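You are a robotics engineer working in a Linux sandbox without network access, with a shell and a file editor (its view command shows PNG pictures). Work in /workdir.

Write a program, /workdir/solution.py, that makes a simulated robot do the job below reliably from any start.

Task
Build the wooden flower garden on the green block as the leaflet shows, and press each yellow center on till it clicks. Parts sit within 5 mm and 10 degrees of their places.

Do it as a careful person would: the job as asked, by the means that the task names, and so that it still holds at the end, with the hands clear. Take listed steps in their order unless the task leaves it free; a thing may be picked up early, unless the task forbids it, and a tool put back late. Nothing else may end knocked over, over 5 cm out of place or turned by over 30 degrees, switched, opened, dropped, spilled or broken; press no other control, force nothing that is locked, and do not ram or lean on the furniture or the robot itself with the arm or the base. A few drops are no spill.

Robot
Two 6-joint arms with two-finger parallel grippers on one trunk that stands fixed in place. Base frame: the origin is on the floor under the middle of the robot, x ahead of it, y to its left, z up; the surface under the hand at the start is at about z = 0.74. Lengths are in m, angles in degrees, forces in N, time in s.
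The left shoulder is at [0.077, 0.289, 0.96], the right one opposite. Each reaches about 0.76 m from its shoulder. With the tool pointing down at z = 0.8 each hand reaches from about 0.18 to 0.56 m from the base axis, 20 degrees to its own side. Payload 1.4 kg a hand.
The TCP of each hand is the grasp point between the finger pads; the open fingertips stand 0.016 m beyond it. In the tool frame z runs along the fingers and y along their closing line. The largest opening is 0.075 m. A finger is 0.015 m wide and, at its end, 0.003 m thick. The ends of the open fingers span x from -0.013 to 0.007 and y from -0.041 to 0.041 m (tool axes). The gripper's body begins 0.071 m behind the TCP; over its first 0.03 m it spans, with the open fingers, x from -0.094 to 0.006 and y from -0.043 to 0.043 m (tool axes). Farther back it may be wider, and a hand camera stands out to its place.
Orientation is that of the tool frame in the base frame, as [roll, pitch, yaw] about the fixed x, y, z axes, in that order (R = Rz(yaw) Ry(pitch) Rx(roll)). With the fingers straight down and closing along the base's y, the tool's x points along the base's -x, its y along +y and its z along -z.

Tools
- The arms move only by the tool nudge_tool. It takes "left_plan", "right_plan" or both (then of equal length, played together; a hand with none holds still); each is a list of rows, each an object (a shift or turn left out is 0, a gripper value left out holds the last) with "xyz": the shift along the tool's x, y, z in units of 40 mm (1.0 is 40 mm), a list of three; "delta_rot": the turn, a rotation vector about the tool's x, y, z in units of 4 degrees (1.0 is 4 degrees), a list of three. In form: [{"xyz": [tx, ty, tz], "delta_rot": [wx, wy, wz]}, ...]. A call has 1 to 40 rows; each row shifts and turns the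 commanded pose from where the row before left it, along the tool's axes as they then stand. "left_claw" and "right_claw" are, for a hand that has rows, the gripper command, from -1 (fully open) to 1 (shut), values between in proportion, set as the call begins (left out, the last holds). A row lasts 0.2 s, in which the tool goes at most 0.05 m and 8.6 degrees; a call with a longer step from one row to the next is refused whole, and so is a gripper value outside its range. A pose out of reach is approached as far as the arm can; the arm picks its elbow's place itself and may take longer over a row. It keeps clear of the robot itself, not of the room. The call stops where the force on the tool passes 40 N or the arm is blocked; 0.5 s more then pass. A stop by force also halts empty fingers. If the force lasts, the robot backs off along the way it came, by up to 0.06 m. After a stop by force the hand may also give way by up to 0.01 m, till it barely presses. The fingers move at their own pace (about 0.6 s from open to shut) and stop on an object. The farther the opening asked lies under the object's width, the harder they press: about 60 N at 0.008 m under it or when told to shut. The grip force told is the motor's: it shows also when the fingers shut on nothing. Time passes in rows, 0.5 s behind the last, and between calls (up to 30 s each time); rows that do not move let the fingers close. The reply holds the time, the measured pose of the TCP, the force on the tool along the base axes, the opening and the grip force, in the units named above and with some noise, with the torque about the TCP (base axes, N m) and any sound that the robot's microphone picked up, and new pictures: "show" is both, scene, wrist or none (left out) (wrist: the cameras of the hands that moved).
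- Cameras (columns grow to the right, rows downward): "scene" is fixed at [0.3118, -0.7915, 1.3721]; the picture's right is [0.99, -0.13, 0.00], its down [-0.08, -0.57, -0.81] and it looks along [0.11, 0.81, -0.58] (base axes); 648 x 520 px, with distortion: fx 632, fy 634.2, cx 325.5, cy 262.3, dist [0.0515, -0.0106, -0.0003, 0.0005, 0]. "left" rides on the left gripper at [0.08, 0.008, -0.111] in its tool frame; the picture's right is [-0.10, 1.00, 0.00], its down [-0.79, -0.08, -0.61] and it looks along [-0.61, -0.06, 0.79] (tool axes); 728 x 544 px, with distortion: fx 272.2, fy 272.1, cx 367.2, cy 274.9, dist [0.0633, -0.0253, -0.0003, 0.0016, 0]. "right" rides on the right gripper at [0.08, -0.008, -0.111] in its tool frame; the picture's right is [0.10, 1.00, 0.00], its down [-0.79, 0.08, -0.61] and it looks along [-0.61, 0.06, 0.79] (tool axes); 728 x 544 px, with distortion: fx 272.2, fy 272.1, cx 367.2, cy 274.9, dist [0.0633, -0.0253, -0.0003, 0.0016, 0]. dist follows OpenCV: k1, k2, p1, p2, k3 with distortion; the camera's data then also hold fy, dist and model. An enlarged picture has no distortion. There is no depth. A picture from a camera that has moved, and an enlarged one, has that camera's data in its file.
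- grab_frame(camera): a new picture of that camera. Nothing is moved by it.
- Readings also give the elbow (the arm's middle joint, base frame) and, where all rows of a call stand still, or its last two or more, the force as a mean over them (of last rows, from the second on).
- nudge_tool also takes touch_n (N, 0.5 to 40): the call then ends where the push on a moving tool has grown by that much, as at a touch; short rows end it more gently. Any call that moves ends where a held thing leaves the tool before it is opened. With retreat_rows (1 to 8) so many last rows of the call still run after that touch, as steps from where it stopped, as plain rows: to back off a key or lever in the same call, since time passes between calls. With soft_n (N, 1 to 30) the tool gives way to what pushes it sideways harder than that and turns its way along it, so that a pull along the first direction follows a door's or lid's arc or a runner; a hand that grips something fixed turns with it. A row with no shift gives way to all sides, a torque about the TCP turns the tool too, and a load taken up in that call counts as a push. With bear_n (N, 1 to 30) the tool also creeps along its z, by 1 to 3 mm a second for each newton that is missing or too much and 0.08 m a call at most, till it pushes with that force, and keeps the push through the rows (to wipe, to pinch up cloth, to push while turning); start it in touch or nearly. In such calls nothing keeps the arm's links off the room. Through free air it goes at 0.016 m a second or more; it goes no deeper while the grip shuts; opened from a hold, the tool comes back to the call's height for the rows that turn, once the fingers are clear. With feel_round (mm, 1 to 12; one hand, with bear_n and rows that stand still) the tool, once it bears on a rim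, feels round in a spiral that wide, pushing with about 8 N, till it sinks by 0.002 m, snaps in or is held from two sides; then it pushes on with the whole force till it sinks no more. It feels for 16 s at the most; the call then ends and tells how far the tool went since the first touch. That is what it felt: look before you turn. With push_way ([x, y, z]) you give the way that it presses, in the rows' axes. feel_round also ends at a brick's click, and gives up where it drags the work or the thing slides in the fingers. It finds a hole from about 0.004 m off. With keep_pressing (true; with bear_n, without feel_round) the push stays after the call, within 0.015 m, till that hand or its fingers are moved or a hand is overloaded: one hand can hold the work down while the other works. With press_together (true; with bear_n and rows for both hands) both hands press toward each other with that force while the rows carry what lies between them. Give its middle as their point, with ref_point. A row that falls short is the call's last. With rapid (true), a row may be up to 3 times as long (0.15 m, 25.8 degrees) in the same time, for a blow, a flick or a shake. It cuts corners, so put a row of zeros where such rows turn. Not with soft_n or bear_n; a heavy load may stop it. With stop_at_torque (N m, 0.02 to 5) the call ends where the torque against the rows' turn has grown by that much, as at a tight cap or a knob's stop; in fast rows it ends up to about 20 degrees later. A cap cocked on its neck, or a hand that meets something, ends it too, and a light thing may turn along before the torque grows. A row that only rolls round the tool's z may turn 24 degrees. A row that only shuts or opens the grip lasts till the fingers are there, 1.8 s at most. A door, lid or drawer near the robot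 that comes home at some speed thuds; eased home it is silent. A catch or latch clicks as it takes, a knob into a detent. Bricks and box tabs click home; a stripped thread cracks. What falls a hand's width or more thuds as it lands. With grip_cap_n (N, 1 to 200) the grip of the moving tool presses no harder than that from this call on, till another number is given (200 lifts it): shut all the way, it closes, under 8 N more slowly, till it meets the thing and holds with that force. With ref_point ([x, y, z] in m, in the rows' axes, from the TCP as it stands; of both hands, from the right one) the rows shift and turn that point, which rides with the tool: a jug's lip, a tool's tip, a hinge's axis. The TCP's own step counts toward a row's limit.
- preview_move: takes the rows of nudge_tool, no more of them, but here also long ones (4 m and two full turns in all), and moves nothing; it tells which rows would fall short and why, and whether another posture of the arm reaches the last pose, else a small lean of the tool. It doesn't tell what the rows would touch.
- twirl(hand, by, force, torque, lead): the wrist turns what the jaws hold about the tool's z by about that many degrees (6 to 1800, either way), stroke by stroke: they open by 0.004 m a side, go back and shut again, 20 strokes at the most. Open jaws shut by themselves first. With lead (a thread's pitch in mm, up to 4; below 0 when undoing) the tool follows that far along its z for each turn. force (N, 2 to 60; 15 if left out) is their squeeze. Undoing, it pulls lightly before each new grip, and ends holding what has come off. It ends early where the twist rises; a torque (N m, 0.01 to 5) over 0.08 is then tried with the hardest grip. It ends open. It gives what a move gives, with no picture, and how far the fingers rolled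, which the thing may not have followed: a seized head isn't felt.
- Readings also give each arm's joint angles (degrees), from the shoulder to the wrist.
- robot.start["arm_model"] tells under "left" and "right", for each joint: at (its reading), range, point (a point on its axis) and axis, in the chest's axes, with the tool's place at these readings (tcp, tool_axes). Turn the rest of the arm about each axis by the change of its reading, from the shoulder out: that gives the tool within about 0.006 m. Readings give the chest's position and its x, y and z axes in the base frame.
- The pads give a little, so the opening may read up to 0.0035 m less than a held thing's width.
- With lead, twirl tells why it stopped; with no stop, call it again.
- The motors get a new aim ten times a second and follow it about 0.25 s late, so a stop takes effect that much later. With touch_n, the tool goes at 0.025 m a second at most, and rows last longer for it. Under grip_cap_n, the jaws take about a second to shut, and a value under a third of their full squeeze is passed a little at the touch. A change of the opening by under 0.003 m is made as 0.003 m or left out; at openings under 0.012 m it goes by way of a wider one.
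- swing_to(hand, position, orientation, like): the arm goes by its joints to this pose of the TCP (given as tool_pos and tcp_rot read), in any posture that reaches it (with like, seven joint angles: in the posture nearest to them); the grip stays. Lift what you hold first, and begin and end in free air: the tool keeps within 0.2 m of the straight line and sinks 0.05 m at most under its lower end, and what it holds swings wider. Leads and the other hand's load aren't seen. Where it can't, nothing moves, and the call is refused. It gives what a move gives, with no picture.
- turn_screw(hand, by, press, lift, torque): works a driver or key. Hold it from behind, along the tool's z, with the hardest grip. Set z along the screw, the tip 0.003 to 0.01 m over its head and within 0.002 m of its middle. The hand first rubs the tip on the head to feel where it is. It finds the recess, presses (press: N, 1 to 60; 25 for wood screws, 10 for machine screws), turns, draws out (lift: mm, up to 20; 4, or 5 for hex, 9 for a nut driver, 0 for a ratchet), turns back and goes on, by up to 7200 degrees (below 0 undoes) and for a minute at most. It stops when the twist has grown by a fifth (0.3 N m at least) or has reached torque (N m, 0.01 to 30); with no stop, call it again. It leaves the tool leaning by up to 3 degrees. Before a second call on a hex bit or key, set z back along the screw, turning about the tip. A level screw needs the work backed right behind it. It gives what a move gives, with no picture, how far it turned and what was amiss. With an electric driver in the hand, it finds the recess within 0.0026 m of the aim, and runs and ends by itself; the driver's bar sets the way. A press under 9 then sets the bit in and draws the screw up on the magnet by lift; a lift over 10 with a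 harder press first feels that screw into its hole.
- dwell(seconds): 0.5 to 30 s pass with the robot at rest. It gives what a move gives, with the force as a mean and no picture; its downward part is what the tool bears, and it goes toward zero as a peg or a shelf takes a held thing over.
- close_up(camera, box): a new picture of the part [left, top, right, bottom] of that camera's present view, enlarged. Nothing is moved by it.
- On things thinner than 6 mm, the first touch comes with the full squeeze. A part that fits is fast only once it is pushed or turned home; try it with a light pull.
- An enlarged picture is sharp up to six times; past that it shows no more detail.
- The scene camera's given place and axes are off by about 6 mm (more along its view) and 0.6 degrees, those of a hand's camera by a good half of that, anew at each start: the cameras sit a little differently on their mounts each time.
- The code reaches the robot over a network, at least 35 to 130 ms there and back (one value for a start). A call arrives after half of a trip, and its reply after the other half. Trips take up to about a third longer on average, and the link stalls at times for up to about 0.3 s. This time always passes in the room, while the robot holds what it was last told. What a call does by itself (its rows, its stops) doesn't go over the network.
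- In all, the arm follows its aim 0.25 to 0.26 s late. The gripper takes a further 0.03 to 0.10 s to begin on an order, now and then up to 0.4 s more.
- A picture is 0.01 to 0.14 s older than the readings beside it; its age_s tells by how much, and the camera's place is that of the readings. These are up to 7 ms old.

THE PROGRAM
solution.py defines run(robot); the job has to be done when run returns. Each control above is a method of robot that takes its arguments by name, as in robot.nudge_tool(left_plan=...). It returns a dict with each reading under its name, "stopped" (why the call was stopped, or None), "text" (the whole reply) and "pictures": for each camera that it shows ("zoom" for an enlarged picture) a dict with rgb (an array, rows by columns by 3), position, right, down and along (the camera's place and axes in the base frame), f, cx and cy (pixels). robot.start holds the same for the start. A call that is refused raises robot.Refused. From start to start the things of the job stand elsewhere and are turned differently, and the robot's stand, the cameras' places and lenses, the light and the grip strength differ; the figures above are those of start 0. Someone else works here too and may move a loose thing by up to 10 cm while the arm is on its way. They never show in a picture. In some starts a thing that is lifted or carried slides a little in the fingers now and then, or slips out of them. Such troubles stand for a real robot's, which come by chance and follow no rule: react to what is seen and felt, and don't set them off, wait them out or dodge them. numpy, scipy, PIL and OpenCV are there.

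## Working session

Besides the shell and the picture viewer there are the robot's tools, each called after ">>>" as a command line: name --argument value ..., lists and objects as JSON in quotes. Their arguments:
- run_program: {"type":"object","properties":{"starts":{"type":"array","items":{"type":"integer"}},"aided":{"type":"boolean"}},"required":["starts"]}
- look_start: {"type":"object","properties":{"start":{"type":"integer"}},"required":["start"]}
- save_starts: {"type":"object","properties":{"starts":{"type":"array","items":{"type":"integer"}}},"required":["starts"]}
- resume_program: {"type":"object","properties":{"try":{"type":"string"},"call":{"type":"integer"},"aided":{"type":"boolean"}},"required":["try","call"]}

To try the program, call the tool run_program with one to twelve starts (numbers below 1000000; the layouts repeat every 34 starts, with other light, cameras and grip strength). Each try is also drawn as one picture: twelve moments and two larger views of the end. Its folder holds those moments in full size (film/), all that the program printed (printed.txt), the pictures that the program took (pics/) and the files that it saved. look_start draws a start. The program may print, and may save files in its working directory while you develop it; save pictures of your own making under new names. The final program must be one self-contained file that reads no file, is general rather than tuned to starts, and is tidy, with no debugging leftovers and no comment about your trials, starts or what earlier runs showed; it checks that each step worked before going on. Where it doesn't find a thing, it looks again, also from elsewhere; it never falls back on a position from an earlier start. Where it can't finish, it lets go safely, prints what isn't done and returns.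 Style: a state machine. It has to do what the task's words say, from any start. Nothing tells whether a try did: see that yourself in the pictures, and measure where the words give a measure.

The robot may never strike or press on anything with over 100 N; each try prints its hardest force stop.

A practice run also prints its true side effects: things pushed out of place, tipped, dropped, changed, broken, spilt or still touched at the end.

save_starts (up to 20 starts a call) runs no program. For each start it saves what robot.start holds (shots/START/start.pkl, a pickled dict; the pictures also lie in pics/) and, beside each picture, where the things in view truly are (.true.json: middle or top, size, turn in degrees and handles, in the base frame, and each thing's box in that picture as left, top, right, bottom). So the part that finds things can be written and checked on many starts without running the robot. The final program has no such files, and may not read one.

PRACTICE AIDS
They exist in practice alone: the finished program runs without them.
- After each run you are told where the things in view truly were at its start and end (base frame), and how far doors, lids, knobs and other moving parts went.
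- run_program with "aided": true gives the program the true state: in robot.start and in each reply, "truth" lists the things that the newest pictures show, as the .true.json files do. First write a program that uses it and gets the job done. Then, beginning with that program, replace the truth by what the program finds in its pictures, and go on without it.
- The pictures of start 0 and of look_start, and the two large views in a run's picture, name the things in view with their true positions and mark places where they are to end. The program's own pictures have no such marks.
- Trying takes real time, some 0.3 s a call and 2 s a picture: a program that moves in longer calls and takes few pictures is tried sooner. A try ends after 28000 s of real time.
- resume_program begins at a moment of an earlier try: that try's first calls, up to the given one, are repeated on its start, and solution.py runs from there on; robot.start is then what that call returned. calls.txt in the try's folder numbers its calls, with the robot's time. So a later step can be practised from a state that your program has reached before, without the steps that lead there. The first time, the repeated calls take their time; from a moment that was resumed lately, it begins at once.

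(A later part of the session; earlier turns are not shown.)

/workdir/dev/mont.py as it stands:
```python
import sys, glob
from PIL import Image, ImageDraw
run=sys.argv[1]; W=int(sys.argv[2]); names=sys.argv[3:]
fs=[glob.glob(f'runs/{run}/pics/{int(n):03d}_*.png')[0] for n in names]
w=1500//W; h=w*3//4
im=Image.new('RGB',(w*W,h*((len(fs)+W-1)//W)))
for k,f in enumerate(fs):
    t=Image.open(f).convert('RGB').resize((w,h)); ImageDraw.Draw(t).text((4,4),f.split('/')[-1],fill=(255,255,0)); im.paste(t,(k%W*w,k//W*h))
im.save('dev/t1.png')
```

View /workdir/dev/t1.png

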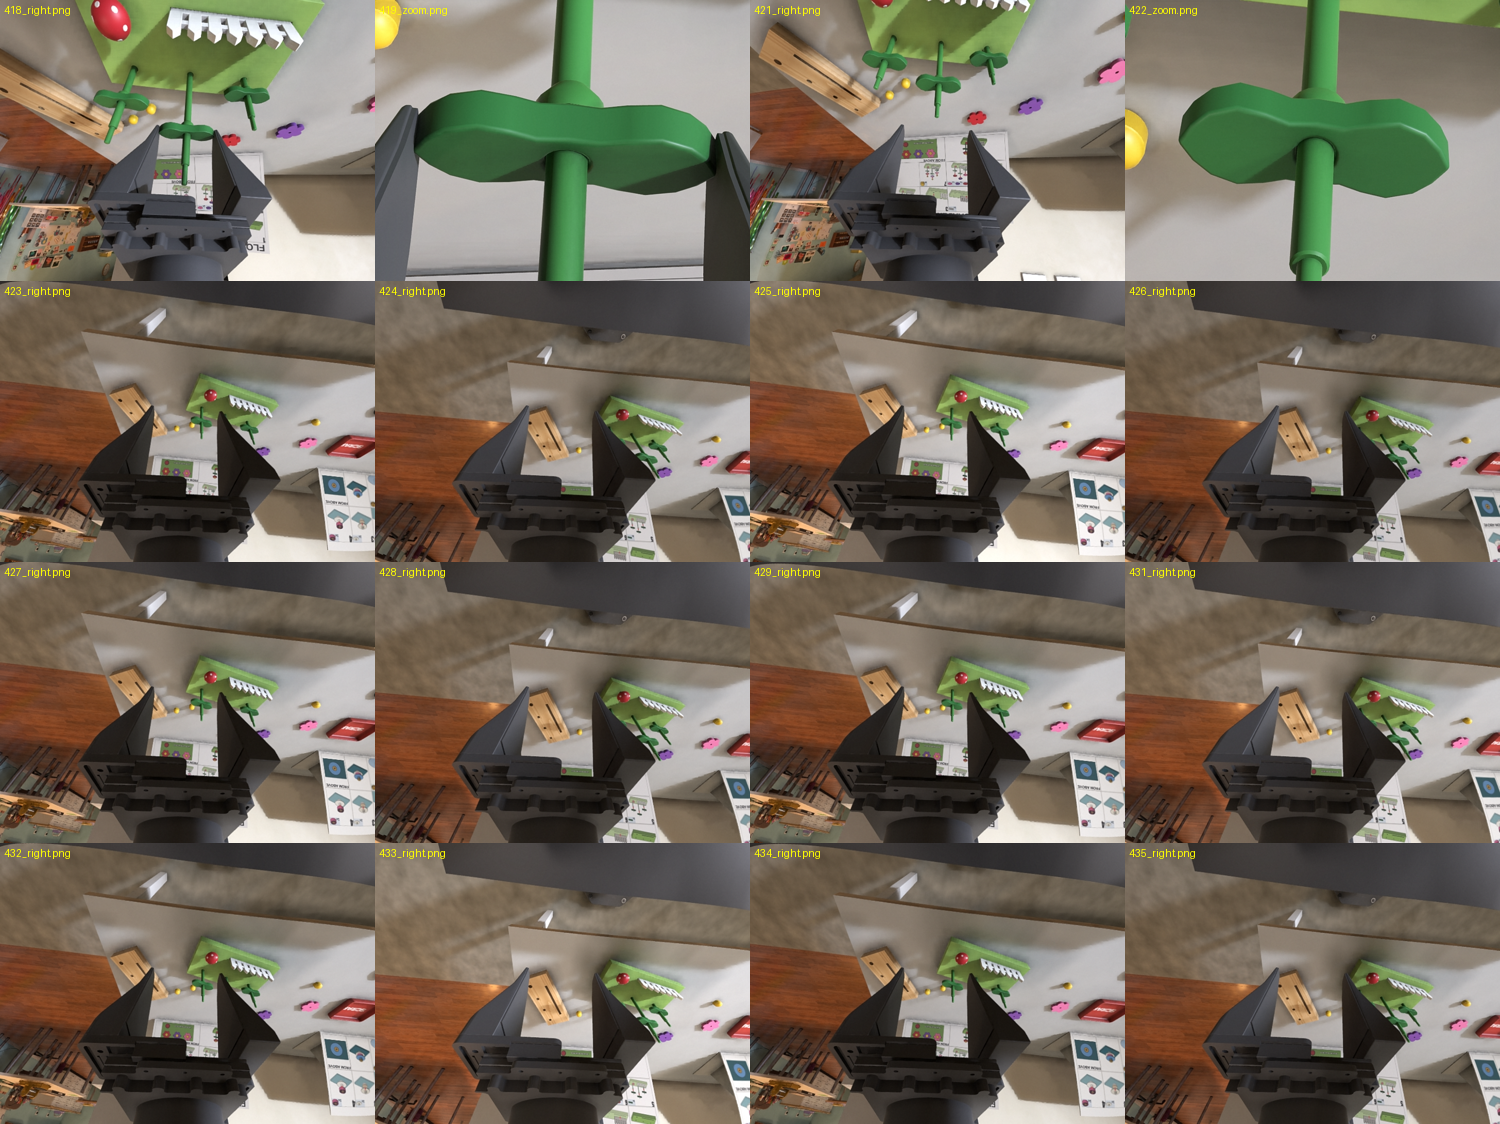

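```bash
cd /workdir && cat src/g_sight.py src/i_crew.py; ls runs/048_start418/pics | grep png | head -30 | tr '\n' ' '; ls runs/048_start418/pics | grep left.png | tr '\n' ' '
```

```text
# --------------------------------------------------------------------------
# Seeing: keeping the belief in step with the pictures
# --------------------------------------------------------------------------

SEARCH_GRID = np.stack(np.meshgrid(np.arange(0.14, 0.76, CELL), np.arange(-0.66, 0.46, CELL), 0, indexing='ij'),
                       -1)[:, :, 0]


def peaks(answers, least, apart):
    """The cells of the highest few answers."""
    for _ in range(4):
        row, column = np.unravel_index(answers.argmax(), answers.shape)
        if answers[row, column] < least:
            return
        yield row, column
        cv2.circle(answers, (int(column), int(row)), int(apart / CELL) + 2, 0, -1)


class Hand(Arm):
    """An arm with its camera, whose true mount is found from how the fingers show."""

    def __init__(self, robot, belief, name):
        super().__init__(robot, belief, name)
        picture = Picture(robot.start['pictures'][name])
        self.camera, self.has_bearings, self.warming = Frame(belief), False, 0.0
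        self.mishaps = []  # tool poses at which something went wrong
        self.dice = np.random.default_rng(0)
        self.camera.put(self, inv(self.told) @ picture.told, spread(3, 0.35))
        guess, cov, _ = belief.relation(self.camera, self)
        palm = Shape('dark', [box((-99, 9), (-70, 70), (-100, -42))])
        fit = Fit(picture, finger_shape(round(self.opening / MM), False), guess, cov, [(palm, guess)])
        if fit.support > 0.5:
            belief.learn(self.camera, self, fit)

    @property
    def shape(self):
        return finger_shape(round(self.opening / MM), True)

    @property
    def screen(self):
        """As much of the hand as can be in its own camera's way."""
        return finger_shape(round(self.opening / MM), True, False)


class View:
    """One picture of a hand's camera, held against the believed things."""

    def __init__(self, hand, data, things):
        self.hand, self.picture, self.things = hand, Picture(data, hand.warming), things
        self.belief, self.camera = hand.belief, hand.camera
        self.lenience = 0.0  # how much more of an outline than usual may be missing

    def screens(self, thing):
        back, lawn = inv(self.camera.world()), self.things[0]
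        others = [(self.hand.screen, self.hand.world()), *solids(self.things, thing)]
        others += [(HOLES, lawn.world())] * (thing.kind.colour == 'green' and lawn.found)
        return [(shape, back @ T) for shape, T in others]

    def sees(self, points, screens):
        """Which points of the camera's frame are in the picture and behind no screen."""
        free = self.picture.shows(self.picture.project(points)) & (points[:, 2] > 0.02)
        for screen, place in screens:
            back = inv(place)
            free[free] = ~screen.hides(back[:3, 3], apply(back, points[free]), 0.5 * MM)
        return free

    def samples(self, thing, T=None):
        """The share of a thing that is in sight, and the rows and columns of some pixels on that share."""
        T = inv(self.camera.world()) @ thing.world() if T is None else T
        points = thing.shape.core(thing.kind.colour)
        points = apply(T, points[~STALK.hides(inv(T)[:3, 3], points, 0)] if thing.shape is TOADSTOOL else points)
        free = self.sees(points + unit(points) * -4 * MM, self.screens(thing))
        return free.mean(), tuple(np.int32(self.picture.project(points[free]) + 0.5).T[::-1])

    def filled(self, thing, T=None):
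        """The share of a thing that is in sight, and the share of that which shows its colour."""
        sight, pixels = self.samples(thing, T)
        return sight, self.picture.mask(thing.kind.colour)[pixels].mean() if sight else 0.0

    def balance(self, lawn):
        """Work against the camera's colour cast, so that the lawn's green stays apart from the stems'."""
        sight, pixels = self.samples(lawn)
        if sight > 0.3:
            hue = np.median(hsv(self.picture.rgb[pixels][None])[0])
            self.hand.warming = np.clip(self.hand.warming + 0.004 * (hue - np.clip(hue, *LAWN_HUES)), -0.04, 0.07)

    def fit(self, thing, restarts=0, start=None, least=None):
        """The best fit of a thing near where it is believed to be, or near a start.  None if it is poor."""
        guess, cov, _ = self.belief.relation(self.camera, thing)
        scope = None if start is None else spread(3 + 40 * thing.shape.radius, 4)
        screens, dice = self.screens(thing), self.hand.dice
        best = Fit(self.picture, thing.shape, guess, cov, screens, start, scope)
        for attempt in range(restarts):
            if best.support > 0.96:
                break
            if start is None and (attempt % 3 != 1 or best.support < 0.25):
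                around, scatter, scope = guess, cov * (attempt > 0), cov / 6
            elif best.support > 0.25:
                around, scatter, scope = best.T, best.cov * 100, best.cov * 400
            else:
                break
            around = around @ twist_pose(dice.multivariate_normal(np.zeros(6), scatter))
            best = max(best, Fit(self.picture, thing.shape, guess, cov, screens, around, scope),
                       key=lambda fit: fit.count)
        least = (least or thing.kind.support) - thing.kind.dots * (self.picture.f > 500) - self.lenience
        return best if best.support > least and best.count >= 9 and best.surprise < 45 else None

    def observe(self, thing, restarts=0, start=None):
        return self.accept(thing, self.fit(thing, restarts, start))

    def glance(self, thing):
        """Let a fit move a thing's estimate, but leave the last word to a closer view."""
        fit = self.fit(thing, 6)
        if fit:
            self.belief.learn(self.camera, thing, fit, for_good=False)
        return fit

    def accept(self, thing, fit):
        """Learn from a fit, if there is one.  A large correction is fitted anew before it counts."""
        if fit and norm(pose_twist(inv(fit.guess) @ fit.T)[3:5]) > 1.5 * DEG:
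            self.belief.learn(self.camera, thing, fit, for_good=False)
            fit = self.fit(thing, 6, fit.T) or fit
        if fit:
            self.belief.learn(self.camera, thing, fit)
            thing.eyes.append(self.camera.world()[:3, 3])
        return fit

    def track(self, thing):
        """Observe a loose thing where it was, or else close by."""
        fit = self.observe(thing)
        if not fit and self.filled(thing)[0] > 0.4:
            cov = self.belief.cov.copy()
            thing.stir(6, 8)
            fit = self.fit(thing, 6, least=thing.kind.support + 0.1)
            if not (fit and self.merit(thing, fit) > 0 and self.accept(thing, fit)):
                self.belief.cov, fit = cov, None
        return fit

    def guesses(self, thing, around=None, within=0):
        """Sets of rival poses on the table where a thing's colour has the form of its footprint."""
        picture, back = self.picture, inv(self.camera.world())
        mask = np.float32(picture.mask(thing.kind.colour))
        for other in self.things:
            if other.found and other is not thing and other.kind.colour == thing.kind.colour:
                pixels = picture.project(apply(back @ other.world(), other.shape.points))
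                for lump in other.shape.lumps:
                    cv2.fillConvexPoly(mask, cv2.convexHull(np.int32(np.clip(pixels[lump], -3000, 3000))), 0)
        ground = SEARCH_GRID.copy()
        for block in self.things[:2]:
            if block.found and thing.fallen:
                over = np.abs(apply(inv(block.world()), SEARCH_GRID + TABLE * UP)) < block.shape.points.max(0)
                ground[over[..., 0] & over[..., 1], 2] = -block.shape.points[:, 2].min()
        near = 1 if around is None else np.float32(norm(SEARCH_GRID - around * [1, 1, 0], axis=2) < within)
        for rest in thing.rests:
            grid = apply(back, ground + rest.height * UP)
            above = cv2.remap(mask, np.float32(picture.project(grid)), None, cv2.INTER_LINEAR) * (grid[..., 2] > 0.03)
            answers = np.array([cv2.filter2D(above, -1, rest.stamp(yaw), borderType=cv2.BORDER_CONSTANT)
                                for yaw in rest.yaws])
            for cell in peaks(answers.max(0) * near, 0.42 if thing.name != 'holder' else 0.3, rest.reach):
                yaw = rest.yaws[answers[:, cell[0], cell[1]].argmax()]
                yield [pose(ground[cell], rot_z(yaw + turn)) @ rest.T for turn in rest.rival_turns]

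    def merit(self, thing, fit):
        """How well the picture bears a fit out.  The holder is known best by the stems that stand in it."""
        stems = [other.name for other in self.things if other.packed and 'stem' in other.name]
        if not fit or thing.name != 'holder' or not stems:
            return fit.count * fit.support if fit else 0
        posts = [(*HOLDER_PLACES[name], z) for name in stems for z in range(6, 50, 4)]
        pixels = self.picture.project(apply(fit.T, np.array(posts) * MM))
        columns, rows = np.int32(pixels[self.picture.shows(pixels)] + 0.5).T
        return fit.count * (self.picture.mask('green')[rows, columns].sum() / len(posts) - 0.3)

    def find(self, thing):
        """Search for a thing, and for how it lies.  Where the picture leaves that open, it lies as it did."""
        back, holder = inv(self.camera.world()), self.things[1]
        if thing.packed and holder.found:
            thing.put(holder, at_mm(*HOLDER_PLACES[thing.name], -HOLE_DEPTH), np.zeros((6, 6)))
            thing.stir()
            if self.track(thing):
                return True
        last, finds = thing.world() if thing.found else thing.last_seen, []
        near = () if last is None else (apply(last, thing.shape.middle), 0.05 if thing.found else 0.18)
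        for T in itertools.chain([last] * thing.found, *self.guesses(thing, *near)):
            thing.lay(T)
            fit = self.fit(thing, 3, back @ T)
            if self.merit(thing, fit) > 0:
                sight, coloured = self.filled(thing, fit.T)
                if sight > 0.6 and coloured > thing.kind.support - 0.15:
                    merit = self.merit(thing, fit) * np.exp(-fit.surprise / 100) * (1.2 if T is last else 1)
                    finds.append((-merit - 6 * (thing.upright and not thing.fallen), T, fit.T))
        for _, T, start in sorted(finds, key=COST):
            thing.lay(T)
            if self.observe(thing, 0, start):
                return True
        return False

    def take_bearings(self, lawn):
        """The lawn block tells how far off a hand's readings are.  False if this picture cannot be trusted."""
        if not lawn.found:
            return self.find(lawn)
        if self.accept(lawn, self.fit(lawn, 2, least=0.58 if self.hand.has_bearings else None)):
            return True
        if self.hand.has_bearings and self.filled(lawn)[0] < 0.5:
            return True
        for rivals in self.guesses(lawn):
            T = min(rivals, key=lambda T: abs(wrap(yaw_of(T) - yaw_of(lawn.world()))))
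            start = inv(self.camera.world()) @ T
            for _ in range(2):
                if self.observe(lawn, 3, start):
                    return True
                self.hand.doubt(ARM_DOUBT / 10)
                lawn.doubt(spread([40, 40, 0], [0, 0, 15]))
        return False

    def review(self):
        """Check every thing that is not in a hand or in its place, and search for the missing."""
        if not self.take_bearings(self.things[0]):
            return
        self.hand.has_bearings = True
        self.balance(self.things[0])
        loose = [thing for thing in self.things[1:] if not thing.placed and not isinstance(thing.parent, Hand)]
        for thing in loose:
            if thing.found and not self.track(thing):
                sight, coloured = self.filled(thing)
                gone = sight > 0.6 and coloured < 0.3 and not self.fit(thing, least=0.45)  # glare spares the outline
                if gone or sight > 0.8 and not (thing.certain and thing.upright):
                    thing.forget()
        for thing in loose:
            if not thing.found:
                self.find(thing)

# --------------------------------------------------------------------------
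# What a hand can do
# --------------------------------------------------------------------------

IN_FINGERS = spread([2, 0.3, 2], [0.8, 2.5, 0.8])


class Setback(Exception):
    """Something did not go as planned."""


class Worker(Hand):
    """A hand that moves, looks and grips among the things."""

    def __init__(self, robot, belief, name, things):
        super().__init__(robot, belief, name)
        self.things, self.load, self.parked = things, None, False

    @property
    def holding(self):
        return self.squeeze > 10 and self.opening > 2 * MM

    def reach(self, T):
        q = self.posture(T)
        if q is None or leeway(q) < -2 * DEG:
            raise Setback('out of reach')
        return q

    def move(self, path, stride, free=True, **options):
        self.parked, self.burden = False, np.zeros(6)
        done = self.follow(path, stride, free, **options)
        if self.load and not self.holding:
            raise Setback(f'the {self.load.name} has slipped out of the fingers')
        if not done:
            raise Setback('the hand ran into something')

    def travel(self, goal, opening=None, **options):
        """Go to a posture over everything, and set the opening on the way."""
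        if self.adrift:
            self.adrift = False
            self.resync()
        space, gape = room_for(self.load, self.things), opening or self.opening
        path = space.route(self, goal, gape, 16 * MM) or space.route(self, goal, gape, 9 * MM)
        if not path:
            raise Setback('there is no free way')
        self.move(path, 0.04, **options, **(self.claw(opening) if opening else {}))

    def park(self):
        if not self.parked:
            self.travel(inverse(pose([0.26, -0.38 * self.side, 1.04], tool_turn(0, 15 * DEG)), self.side))
            self.parked = True

    def glide(self, T, stride=0.02, free=False, **options):
        """Go straight to a true pose nearby."""
        here = self.world()
        step = pose_twist(inv(here) @ T)
        shares = np.linspace(0, 1, int(max(norm(step[:3]) / 0.025, norm(step[3:]) / (6 * DEG))) + 2)[1:]
        self.move([self.reach(between(here, T, share)) for share in shares], stride, free, **options)

    def lift(self, height, **options):
        self.glide(shifted(self.world(), height * UP), **options)

    def withdraw(self):
        """Rise in one plain row, which also works after a stop and close to the trunk."""
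        for ahead in (0, 0.02):
            if self.send([shifted(self.aim, [ahead, 0, 0.035])], 1):
                break
        self.burden = np.zeros(6)

    def settle(self, T, above):
        """Come down on T from a pose above it, every joint with a run-up, which makes it stop true."""
        near = self.reach(T)
        run_up = self.reach(above) - near
        self.move([near + np.copysign(np.maximum(np.abs(run_up), 0.6 * DEG), run_up)], 0.02)
        self.move([near], 0.005)

    def bear(self, T, force, **options):
        """Stay at T and push the held part with a force, by leading each joint as its softness needs."""
        torques = push_torques(self.q, self.side, self.load.local[:3, 3], force)
        friction = self.lag.mean(0) + np.tanh(torques / 0.5) * (self.lag[1] - self.lag[0]) / 2
        self.burden = -torques
        target = forward(self.reach(T) + friction + torques / STIFFNESS, self.side)
        step = pose_twist(inv(self.aim) @ target)
        rows = int(max(norm(step[:3]) / 0.005, norm(step[3:]) / (2 * DEG))) + 1
        return self.send([between(self.aim, target, (k + 1) / rows) for k in range(rows)], 1, **options)

    def claw(self, opening):
        return {self.name + '_claw': 1 - 2 * opening / FULL_OPENING}

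    def fingers(self, opening, **options):
        self.send([], 4, **self.claw(opening), **options)

    def view(self):
        """The picture that came with the last move, else a new one."""
        pictures = self.reply['pictures']
        if self.name not in pictures:
            pictures.update(self.robot.grab_frame(camera=self.name)['pictures'])
        return View(self, pictures[self.name], self.things)

    def close_up(self, wide, points):
        """An enlarged view of some points of the base frame."""
        picture = wide.picture
        pixels = picture.project(apply(inv(self.camera.world()), points))
        size = np.array([picture.width, picture.height])
        half = size * np.clip(((np.ptp(pixels, axis=0) + 24) / size).max(), 1 / 6, 0.6) / 2
        middle = np.clip((pixels.min(0) + pixels.max(0)) / 2, half, size - half)
        box = np.r_[middle - half, middle + half].round().astype(int).tolist()
        view = View(self, self.robot.close_up(camera=self.name, box=box)['pictures']['zoom'], self.things)
        self.told = view.picture.told @ inv(picture.told) @ self.told
        self.arrive(inverse(self.told, self.side))
        return view

    def see_load(self, view, share=1.0):
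        """Fit the held part.  It is taken to have slid only if that explains the picture clearly better."""
        self.loosen(0.1)
        still, cov = view.fit(self.load, 3), self.belief.cov.copy()
        self.loosen(share)
        slid = view.fit(self.load, 18, least=0.85 if self.load.name == 'fence' else None)
        if still and not (slid and slid.count > 1.1 * still.count + 2):
            self.belief.cov = cov
            return view.accept(self.load, still)
        return view.accept(self.load, slid)

    def loosen(self, share=1.0):
        """Allow for the held part having slid between the pads."""
        lever = carry(inv(pose(PAD * UP)) @ self.load.local)
        swivel = carry(pose(-apply(inv(self.load.local), PAD * UP)))[:, 5] * self.load.kind.swivel * DEG
        self.load.doubt((lever @ IN_FINGERS @ lever.T + np.outer(swivel, swivel)) * share ** 2)
000_left.png 000_right.png 000_scene.png 002_right.png 004_right.png 006_right.png 007_right.png 009_right.png 012_left.png 013_left.png 015_left.png 016_left.png 018_left.png 020_left.png 023_right.png 024_right.png 026_right.png 027_right.png 029_zoom.png 041_right.png 044_right.png 046_zoom.png 053_right.png 055_zoom.png 058_right.png 064_right.png 066_zoom.png 069_right.png 070_zoom.png 081_right.png 000_left.png 012_left.png 013_left.png 015_left.png 016_left.png 018_left.png 020_left.png 
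```

```bash
cd /workdir && cat src/d_belief.py src/f_things.py; head -20 runs/048_start418/calls.txt
```

```text
# --------------------------------------------------------------------------
# What the program believes: one Kalman filter over arms, cameras and things
# --------------------------------------------------------------------------

class Belief:
    def __init__(self):
        self.frames, self.cov = [], np.zeros((0, 0))

    def admit(self, frame, size):
        self.frames.append(frame)
        self.cov = np.pad(self.cov, (0, size))
        return slice(len(self.cov) - size, len(self.cov))

    def relation(self, camera, body):
        """The body's pose in the camera's frame, its covariance, and the gain of a sight of it."""
        T = inv(camera.world()) @ body.world()
        levers = body.levers() - carry(T) @ camera.levers()
        cov = levers @ self.cov @ levers.T + spread(0.1, 0.08)
        return T, cov, self.cov @ levers.T @ inv(cov)

    def learn(self, camera, body, fit, for_good=True):
        """Take in a fit; if not for good, it moves the estimates but makes them no surer."""
        T, cov, gain = self.relation(camera, body)
        step = gain @ pose_twist(inv(T) @ fit.T)
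        for frame in self.frames:
            frame.correct(step[frame.slot])
        if for_good:
            self.cov -= gain @ (cov - fit.cov) @ gain.T
            self.cov = (self.cov + self.cov.T) / 2


class Frame:
    """An uncertain pose within a parent frame, or within the base frame."""

    def __init__(self, belief, size=6):
        self.belief, self.slot = belief, belief.admit(self, size)
        self.parent, self.local = None, np.eye(4)

    def put(self, parent, local, cov):
        """Forget what was known and start again from this pose."""
        self.parent, self.local = parent, local
        self.belief.cov[self.slot, :] = self.belief.cov[:, self.slot] = 0
        self.doubt(cov)

    def doubt(self, cov):
        self.belief.cov[self.slot, self.slot] += cov

    def world(self):
        return self.parent.world() @ self.local if self.parent else self.local

    def levers(self):
        """How this frame's twist depends on all that the filter estimates."""
        levers = carry(self.local) @ self.parent.levers() if self.parent else np.zeros((6, len(self.belief.cov)))
        levers[:, self.slot] += np.eye(6)
        return levers

    def correct(self, step):
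        self.local = self.local @ twist_pose(step)

# --------------------------------------------------------------------------
# The things of the job
# --------------------------------------------------------------------------

HOLE_DEPTH = 18
CELL = 2 * MM
NEVER = 1000.0  # the cost of what cannot be done


class Rest:
    """A way in which a shape can lie, tilted by so many degrees, and its coloured footprint from above."""

    def __init__(self, shape, colour, tilt, symmetry):
        turn, self.symmetry = rot_y(tilt * DEG), 1 if 0 < tilt < 180 else symmetry
        self.T = pose([0, 0, TABLE - (shape.points @ turn[2]).min()], turn)
        lumps = [apply(self.T, shape.points[lump]) for lump, own in zip(shape.lumps, shape.colours) if own == colour]
        corners = np.vstack(lumps)
        middle = (corners.min(0) + corners.max(0)) / 2
        self.T[:2, 3] -= middle[:2]
        self.height = (middle[2] + corners[:, 2].max()) / 2
        self.lumps = [(lump - middle)[:, :2] for lump in lumps]
        self.reach = max(norm(lump, axis=1).max() for lump in self.lumps)
        steps = int(np.ceil(2 * np.pi / self.symmetry * self.reach / (7 * MM)))
        self.yaws = np.arange(steps) * 2 * np.pi / self.symmetry / steps
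        rivals = 1 if self.symmetry > 1 else 2 if self.reach > 0.04 else 10  # a footprint leaves these turns open
        self.rival_turns = np.arange(rivals) * 2 * np.pi / rivals

    @functools.lru_cache(maxsize=None)
    def stamp(self, yaw):
        """A filter that answers 1 where the colour fills the footprint and not the band around it."""
        half = int(self.reach / CELL) + 7
        inside = np.zeros((2 * half + 1, 2 * half + 1), np.uint8)
        for lump in self.lumps:
            cells = lump @ rot_z(yaw)[:2, :2].T / CELL + half
            cv2.fillConvexPoly(inside, cv2.convexHull(np.int32(cells[:, ::-1] * 8)), 1, shift=3)
        away = cv2.distanceTransform(1 - inside, cv2.DIST_L2, 3)
        band = (away > 2) & (away < 6)
        return np.float32(inside / inside.sum() - band / band.sum())


class Kind:
    """What things of a kind share.  Symmetry is the number of equal turns about the upright axis.

    It lies on the table at one of the tilts, and after a fall also at one of the tumbles (degrees).
    The swivel is how many degrees it may turn about its axis between the pads, and the dots are
    the share of its outline that painted dots spoil in an enlarged picture.
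    """

    def __init__(self, shape, colour, symmetry, holds=(), tilts=(0,), tumbles=(), swivel=0, dots=0):
        self.shape, self.colour, self.symmetry, self.holds, self.swivel = shape, colour, symmetry, holds, swivel
        self.support, self.dots = 0.5 if colour == 'wood' else 0.68, dots
        self.rests, self.tumbles = ([Rest(shape, colour, tilt, symmetry) for tilt in some] for some in (tilts, tumbles))


# The place of the finger pads (mm), the hand's heading (degrees), the width (mm), and the cost of putting it on so.
# A hold that never serves for that is a way to get a fallen part out of a tight place.
Hold = collections.namedtuple('Hold', 'pads heading width cost', defaults=[0])

ROUND = 24
KINDS = {
    'lawn': Kind(LAWN, 'lawn', 1),
    'holder': Kind(HOLDER, 'wood', 1),
    'fence': Kind(fence_shape(), 'white', 2, [Hold((x, 0, 47), 0, 6, (x - 9) ** 2 / 900) for x in range(-54, 19, 18)],
                  tilts=()),
    'toadstool': Kind(TOADSTOOL, 'red', ROUND, [Hold((0, 0, 36), 0, 32)], dots=0.12,
                      tumbles=(72.5, 95, 123, 152, 180)),
    'leaf': Kind(leaf_shape(), 'green', 2, [Hold((0, 0, 8), 90, 60), Hold((17, 0, 8), 0, 20),
                                            Hold((-17, 0, 8), 0, 20, 2)], swivel=6),
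    'center': Kind(CENTER, 'yellow', ROUND, [Hold((0, 0, 9), 0, 19)], tumbles=(22, 90, 180)),
    **{name + ' stem': Kind(stem_shape(height), 'green', ROUND, tilts=(), tumbles=[94 if name == 'short' else 88],
                            holds=[Hold((0, 0, height - 36), 0, 8),
                                   *(Hold((0, 0, z), 0, 8, NEVER) for z in (12, height - 76, height - 24))])
       for name, height in STEM_HEIGHTS.items()},
    **{colour + ' blossom': Kind(blossom_shape(colour), colour, 6, [Hold((0, 0, 8), 90, 55)], swivel=3)
       for colour in ('pink', 'purple', 'red')},
}


class Thing(Frame):
    """A block or part.  Its parent is the hand or thing that carries it; on the table it has none."""

    def __init__(self, belief, name):
        super().__init__(belief)
        self.name, self.kind, self.shape = name, KINDS[name], KINDS[name].shape
        self.eyes, self.placed, self.packed, self.fallen = [], False, name in HOLDER_PLACES, False
        self.spin = 0.0  # the turn that it is to be given on its stem
        self.last_seen = None  # while it is missing, it is sought near this pose, which is kept clear

    @property
    def found(self):
        return bool(self.eyes) and (not isinstance(self.parent, Thing) or self.parent.found)

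    @property
    def certain(self):
        """Seen from two places well apart, which rules out a likeness printed on the leaflet."""
        return self.found and (self.parent is not None or norm(np.ptp(self.eyes, axis=0)) > 0.04)

    @property
    def upright(self):
        return tilt_of(self.world()) < 25 * DEG

    @property
    def rests(self):
        return self.kind.rests + (self.kind.tumbles if self.fallen else [])

    def forget(self):
        """It is not as it was believed to be.  It may have fallen over, or have been moved with its holder."""
        if self.certain:
            self.last_seen, self.fallen = self.world(), self.fallen or bool(self.kind.tumbles and not self.packed)
        self.eyes = []
        if self.packed and self.parent:
            self.parent.eyes = []

    def lose(self):
        """It has fallen, and may lie anywhere and anyhow."""
        self.eyes, self.last_seen, self.placed, self.packed, self.fallen = [], None, False, False, True

    def lay(self, T, shift=60, turn=25):
        """Believe it to lie on the table at T, give or take so many mm and degrees."""
        self.put(None, T, np.zeros((6, 6)))
        self.stir(shift, turn)

    def stir(self, shift=2, turn=3):
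        """Allow for a loose thing having been nudged."""
        if self.parent is None:
            lever = carry(pose(self.local[:3, 3] - apply(self.local, self.shape.middle), self.local[:3, :3]))
            rise, rock = (min(shift, 4), min(turn, 8)) if self.fallen else (0.3, 0.15 if self.upright else 1.5)
            self.doubt(lever @ spread([shift, shift, rise], [rock, rock, turn]) @ lever.T)
        elif self.packed:
            self.doubt(spread(0.6, np.array([0.5, 0.1, 0.15] if self.name == 'fence' else 0.85) * min(turn, 5)))

    def handy(self):
        """The pose to grip it at.  The fence has play in the holder and is tipped away from the stems."""
        if self.name != 'fence' or not self.packed:
            return self.world()
        return self.world() @ at_mm(z=9) @ pose(turn=rot_x(4 * DEG)) @ at_mm(z=-9)

    def cloud(self):
        T = self.world() if self.found else self.last_seen
        return np.zeros((0, 3)) if T is None else apply(T, self.shape.cloud)


def solids(things, *but):
    """The shapes and poses of all that may be in a camera's way."""
    return [(TRUNK_PLATE, np.eye(4))] + [(thing.shape, thing.world()) for thing in things
                                         if thing.found and thing not in but]
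1 1.8 s nudge_tool
2 6.2 s nudge_tool
3 16.5 s nudge_tool
4 20.6 s nudge_tool
5 25.8 s nudge_tool
6 29.7 s nudge_tool
7 33.4 s nudge_tool
8 38.2 s nudge_tool
9 41.1 s nudge_tool
10 45.3 s nudge_tool
11 50.4 s nudge_tool
12 55.6 s nudge_tool
13 60.6 s nudge_tool
14 65.8 s nudge_tool
15 68.5 s nudge_tool
16 72.1 s nudge_tool
17 76.9 s nudge_tool
18 91.5 s nudge_tool
19 92.0 s close_up
20 93.3 s nudge_tool
```

```bash
cd /workdir && rm -f dev/t1.png && python3 dev/mont.py 048_start418 3 12 13 15 16 18 20 && cat dev/mock.py | head -60; ls dev
```

```text
# crude offline robot (no physics) to shake out programming errors: python3 dev/mock.py START [event...]
from devlib import *
from lay import things
import runpy,shutil
TN={'fence':'picket fence','lawn':'lawn block','holder':'stem block','toadstool':'wooden toadstool','leaf':'leaf pair','center':'flower center'}
RGB=dict(purple=(130,60,180),pink=(240,120,170),red=(200,35,35),wood=(205,150,90),yellow=(230,190,30),lawn=(140,180,80),green=(35,110,45),white=(235,232,225),dark=(35,35,35))
@functools.lru_cache(None)
def dense(sh): return (np.random.default_rng(0).dirichlet([.7]*3,60)@np.vstack([h.points[h.simplices] for h in sh.hulls])).reshape(-1,3)
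class Refused(Exception): pass
class Mock:
    Refused=Refused
    def __init__(s,n,hook=None):
        st=pickle.load(open(f'/workdir/shots/{n}/start.pkl','rb')); TR=things(n); s.t=0; s.hook=hook; s.n=0
        s.T={h:rp(st,h) for h in('left','right')}; s.op={h:.075 for h in s.T}; s.held={h:None for h in s.T}; s.M={h:inv(s.T[h])@Picture(st['pictures'][h]).told for h in s.T}; s.th=[]
        for nm in NAMES:
            x=[x for x in TR if x['name']==TN.get(nm,nm)][0]; TR.remove(x); s.th.append([nm,pose([*x['centre'][:2],x['foot_top_z'][nm in('lawn','holder')]],rot_z(x['yaw']*DEG))])
        s.start=s.reply(['left','right'])
    def shot(s,h,box=None):
        C=s.T[h]@s.M[h]; f,cx,cy=272.,364.,272.
        if box: k=728/(box[2]-box[0]); f,cx,cy=f*k,(cx-box[0])*k,(cy-box[1])*k
        im=np.full((1088,1456,3),150,np.uint8); B=inv(C); polys=[]
        for sh,T,rank in [(KINDS[n].shape,T,n in('lawn','holder')) for n,T in s.th]+[(finger_shape(round(s.op[h]/MM),False),s.T[h],0)]:
            p=apply(B@T,sh.points)
            if p[:,2].min()<.004: continue
            px=np.int32(np.clip((p[:,:2]/p[:,2:]*f+[cx,cy]+.25)*2*16,-3e5,3e5)); d=norm(p,axis=1)
            for l,c in zip(sh.lumps,sh.colours): polys.append((rank*9+d[l].mean()-.02*(c=='yellow'),cv2.convexHull(px[l]),np.array(RGB[c])*(.75 if sh.rims else 1)))
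            for l in sh.tops: polys.append((rank*8+d.min()-.001,cv2.convexHull(px[l]),np.array(RGB[sh.colours[0]])))
            for l in sh.rims: polys.append((rank*7+d.min()-.002,cv2.convexHull(px[l]),np.array(RGB[sh.colours[0]])*.2))
        for _,p,c in sorted(polys,key=lambda x:-x[0]): cv2.fillConvexPoly(im,p,tuple(map(float,c)),8,4)
        return dict(rgb=cv2.resize(im,(728,544),interpolation=cv2.INTER_AREA),position=C[:3,3],right=C[:3,0],down=C[:3,1],along=C[:3,2],f=f,cx=cx+.5,cy=cy+.5)
    def reply(s,show=(),text=''):
        s.__dict__.setdefault('held',{}); r=dict(time=s.t,stopped=None,text=text,pictures={h:s.shot(h) for h in show})
        for h,T in s.T.items():
            r.update({h+'_tool_pos':T[:3,3].tolist(),h+'_tcp_rot':Rotation.from_matrix(T[:3,:3]).as_euler('xyz',degrees=True).tolist(),h+'_opening':s.op[h],h+'_finger_force':60*(s.held[h] is not None),h+'_ft_force':[0,0,0]})
        return r
    def swing_to(s,hand,position,orientation,like): s.aim[hand]=s.T[hand]; return s.reply()
    def grab_frame(s,camera): return dict(text='',stopped=None,pictures={camera:s.shot(camera)})
    def close_up(s,camera,box): return dict(text='',stopped=None,pictures={'zoom':s.shot(camera,box)})
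    def nudge_tool(s,show=None,**k):
        h='left' if 'left_plan' in k else 'right'; side=1 if h=='right' else -1; text=''; s.n+=1
        if not hasattr(s,'aim'): s.aim=dict(s.T); s.q={g:inverse(s.T[g],1 if g=='right' else -1) for g in s.T}
        assert 1<=len(k[h+'_plan'])<=40
        if s.hook: s.hook(s,h)
        if h+'_claw' in k:
            c=k[h+'_claw']; assert -1<=c<=1; s.op[h]=(1-c)/2*.075; s.held[h]=None
            for t in s.th[2:]:
                p=apply(inv(s.T[h])@t[1],dense(KINDS[t[0]].shape)); p=p[(np.abs(p[:,0])<.006)&(np.abs(p[:,2]-.008)<.008)&(np.abs(p[:,1])<.0375)]
                if len(p) and c>.9: s.op[h]=min((w[2]*MM for w in KINDS[t[0]].holds),key=lambda w:abs(w-np.ptp(p[:,1])))-.001; s.held[h]=(t,shifted(inv(s.T[h])@t[1],[0,-(p[:,1].max()+p[:,1].min())/2,0])); break
        for row in k[h+'_plan']:
            x=np.r_[np.array(row['xyz'])*.04,np.array(row['delta_rot'])*4*DEG]; assert norm(x[:3])<=.05 and norm(x[3:])<=8.6*DEG,x
            s.aim[h]=s.aim[h]@twist_pose(x); c=inverse(s.aim[h],side); s.t+=.2
            if c is None: text='out of reach'; s.aim[h]=s.T[h]; break
            q=np.clip(s.q[h],c-FRICTION_LAG[1],c-FRICTION_LAG[0]); T=forward(q,side)
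            if s.held[h]:
                t,L=s.held[h]; W=T@L; floor=TABLE-(KINDS[t[0]].shape.points@W[2,:3]).min()
                for n,o in s.th:
                    if o is t[1]: continue
                    d=apply(inv(o),W[:3,3])
                    if n=='lawn' and abs(d[0])<.11 and abs(d[1])<.05: floor=max(floor,.748)
                    if 'stem' in n and norm(d[:2])<.02 and t[0][-4:] in('leaf','ssom','nter'): floor=max(floor,o[2,3]+(STEM_HEIGHTS[n[:-5]]-{'leaf':60,'ssom':18,'nter':9}[t[0][-4:]])*MM)
__pycache__
amb.py
amb2.py
at.py
bl.py
cal7.py
cams6.pkl
cf.py
cg.py
ck.py
col.py
det.sh
det0.py
det1.py
devlib.py
dr.py
drop.py
dx.py
e1.py
e10.py
e2.py
e3.py
e4.py
e5.py
e6.py
e7.py
e8.py
e9.py
ed.py
en.py
exp_base.py
final_a.py
final_b.py
fit7.pkl
fit7.py
force.py
ft.py
fv.py
ho.py
hs1.py
ih.py
judge.py
kin.py
lagd.pkl
lagd.py
lagf.py
lagg.py
lagh.py
lay.py
lean.py
lean2.py
lf.py
lg.py
m0.png
m18.png
m27.png
m9.png
mk.sh
mock.py
mont.py
ms.py
nf.py
np.py
np2.py
odd.sh
opt.py
opt8.py
ov.py
ov2.py
pa.py
pa2.py
pb.py
pb10.py
pb2.py
pb3.py
pb4.py
pb5.py
pb6.py
pb7.py
pb8.py
pb9.py
piv.pkl
piv.py
pl1.py
pl2.py
pl3.py
pl4.py
pl5.py
pr.py
pr2.py
q1.py
q2.py
q3.py
q4.py
q5.py
rg.py
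rs.py
s.sh
sf.py
sh.py
shapefit.py
sl.py
sm.py
src_a
t.py
t1.png
t2.png
tf.py
th.py
tile.py
tr.sh
trace.py
tru.py
tt.py
tx.py
van.py
vis0.py
wb.py
why.py
wz.py
x.py
xlib.py
yw.py
```

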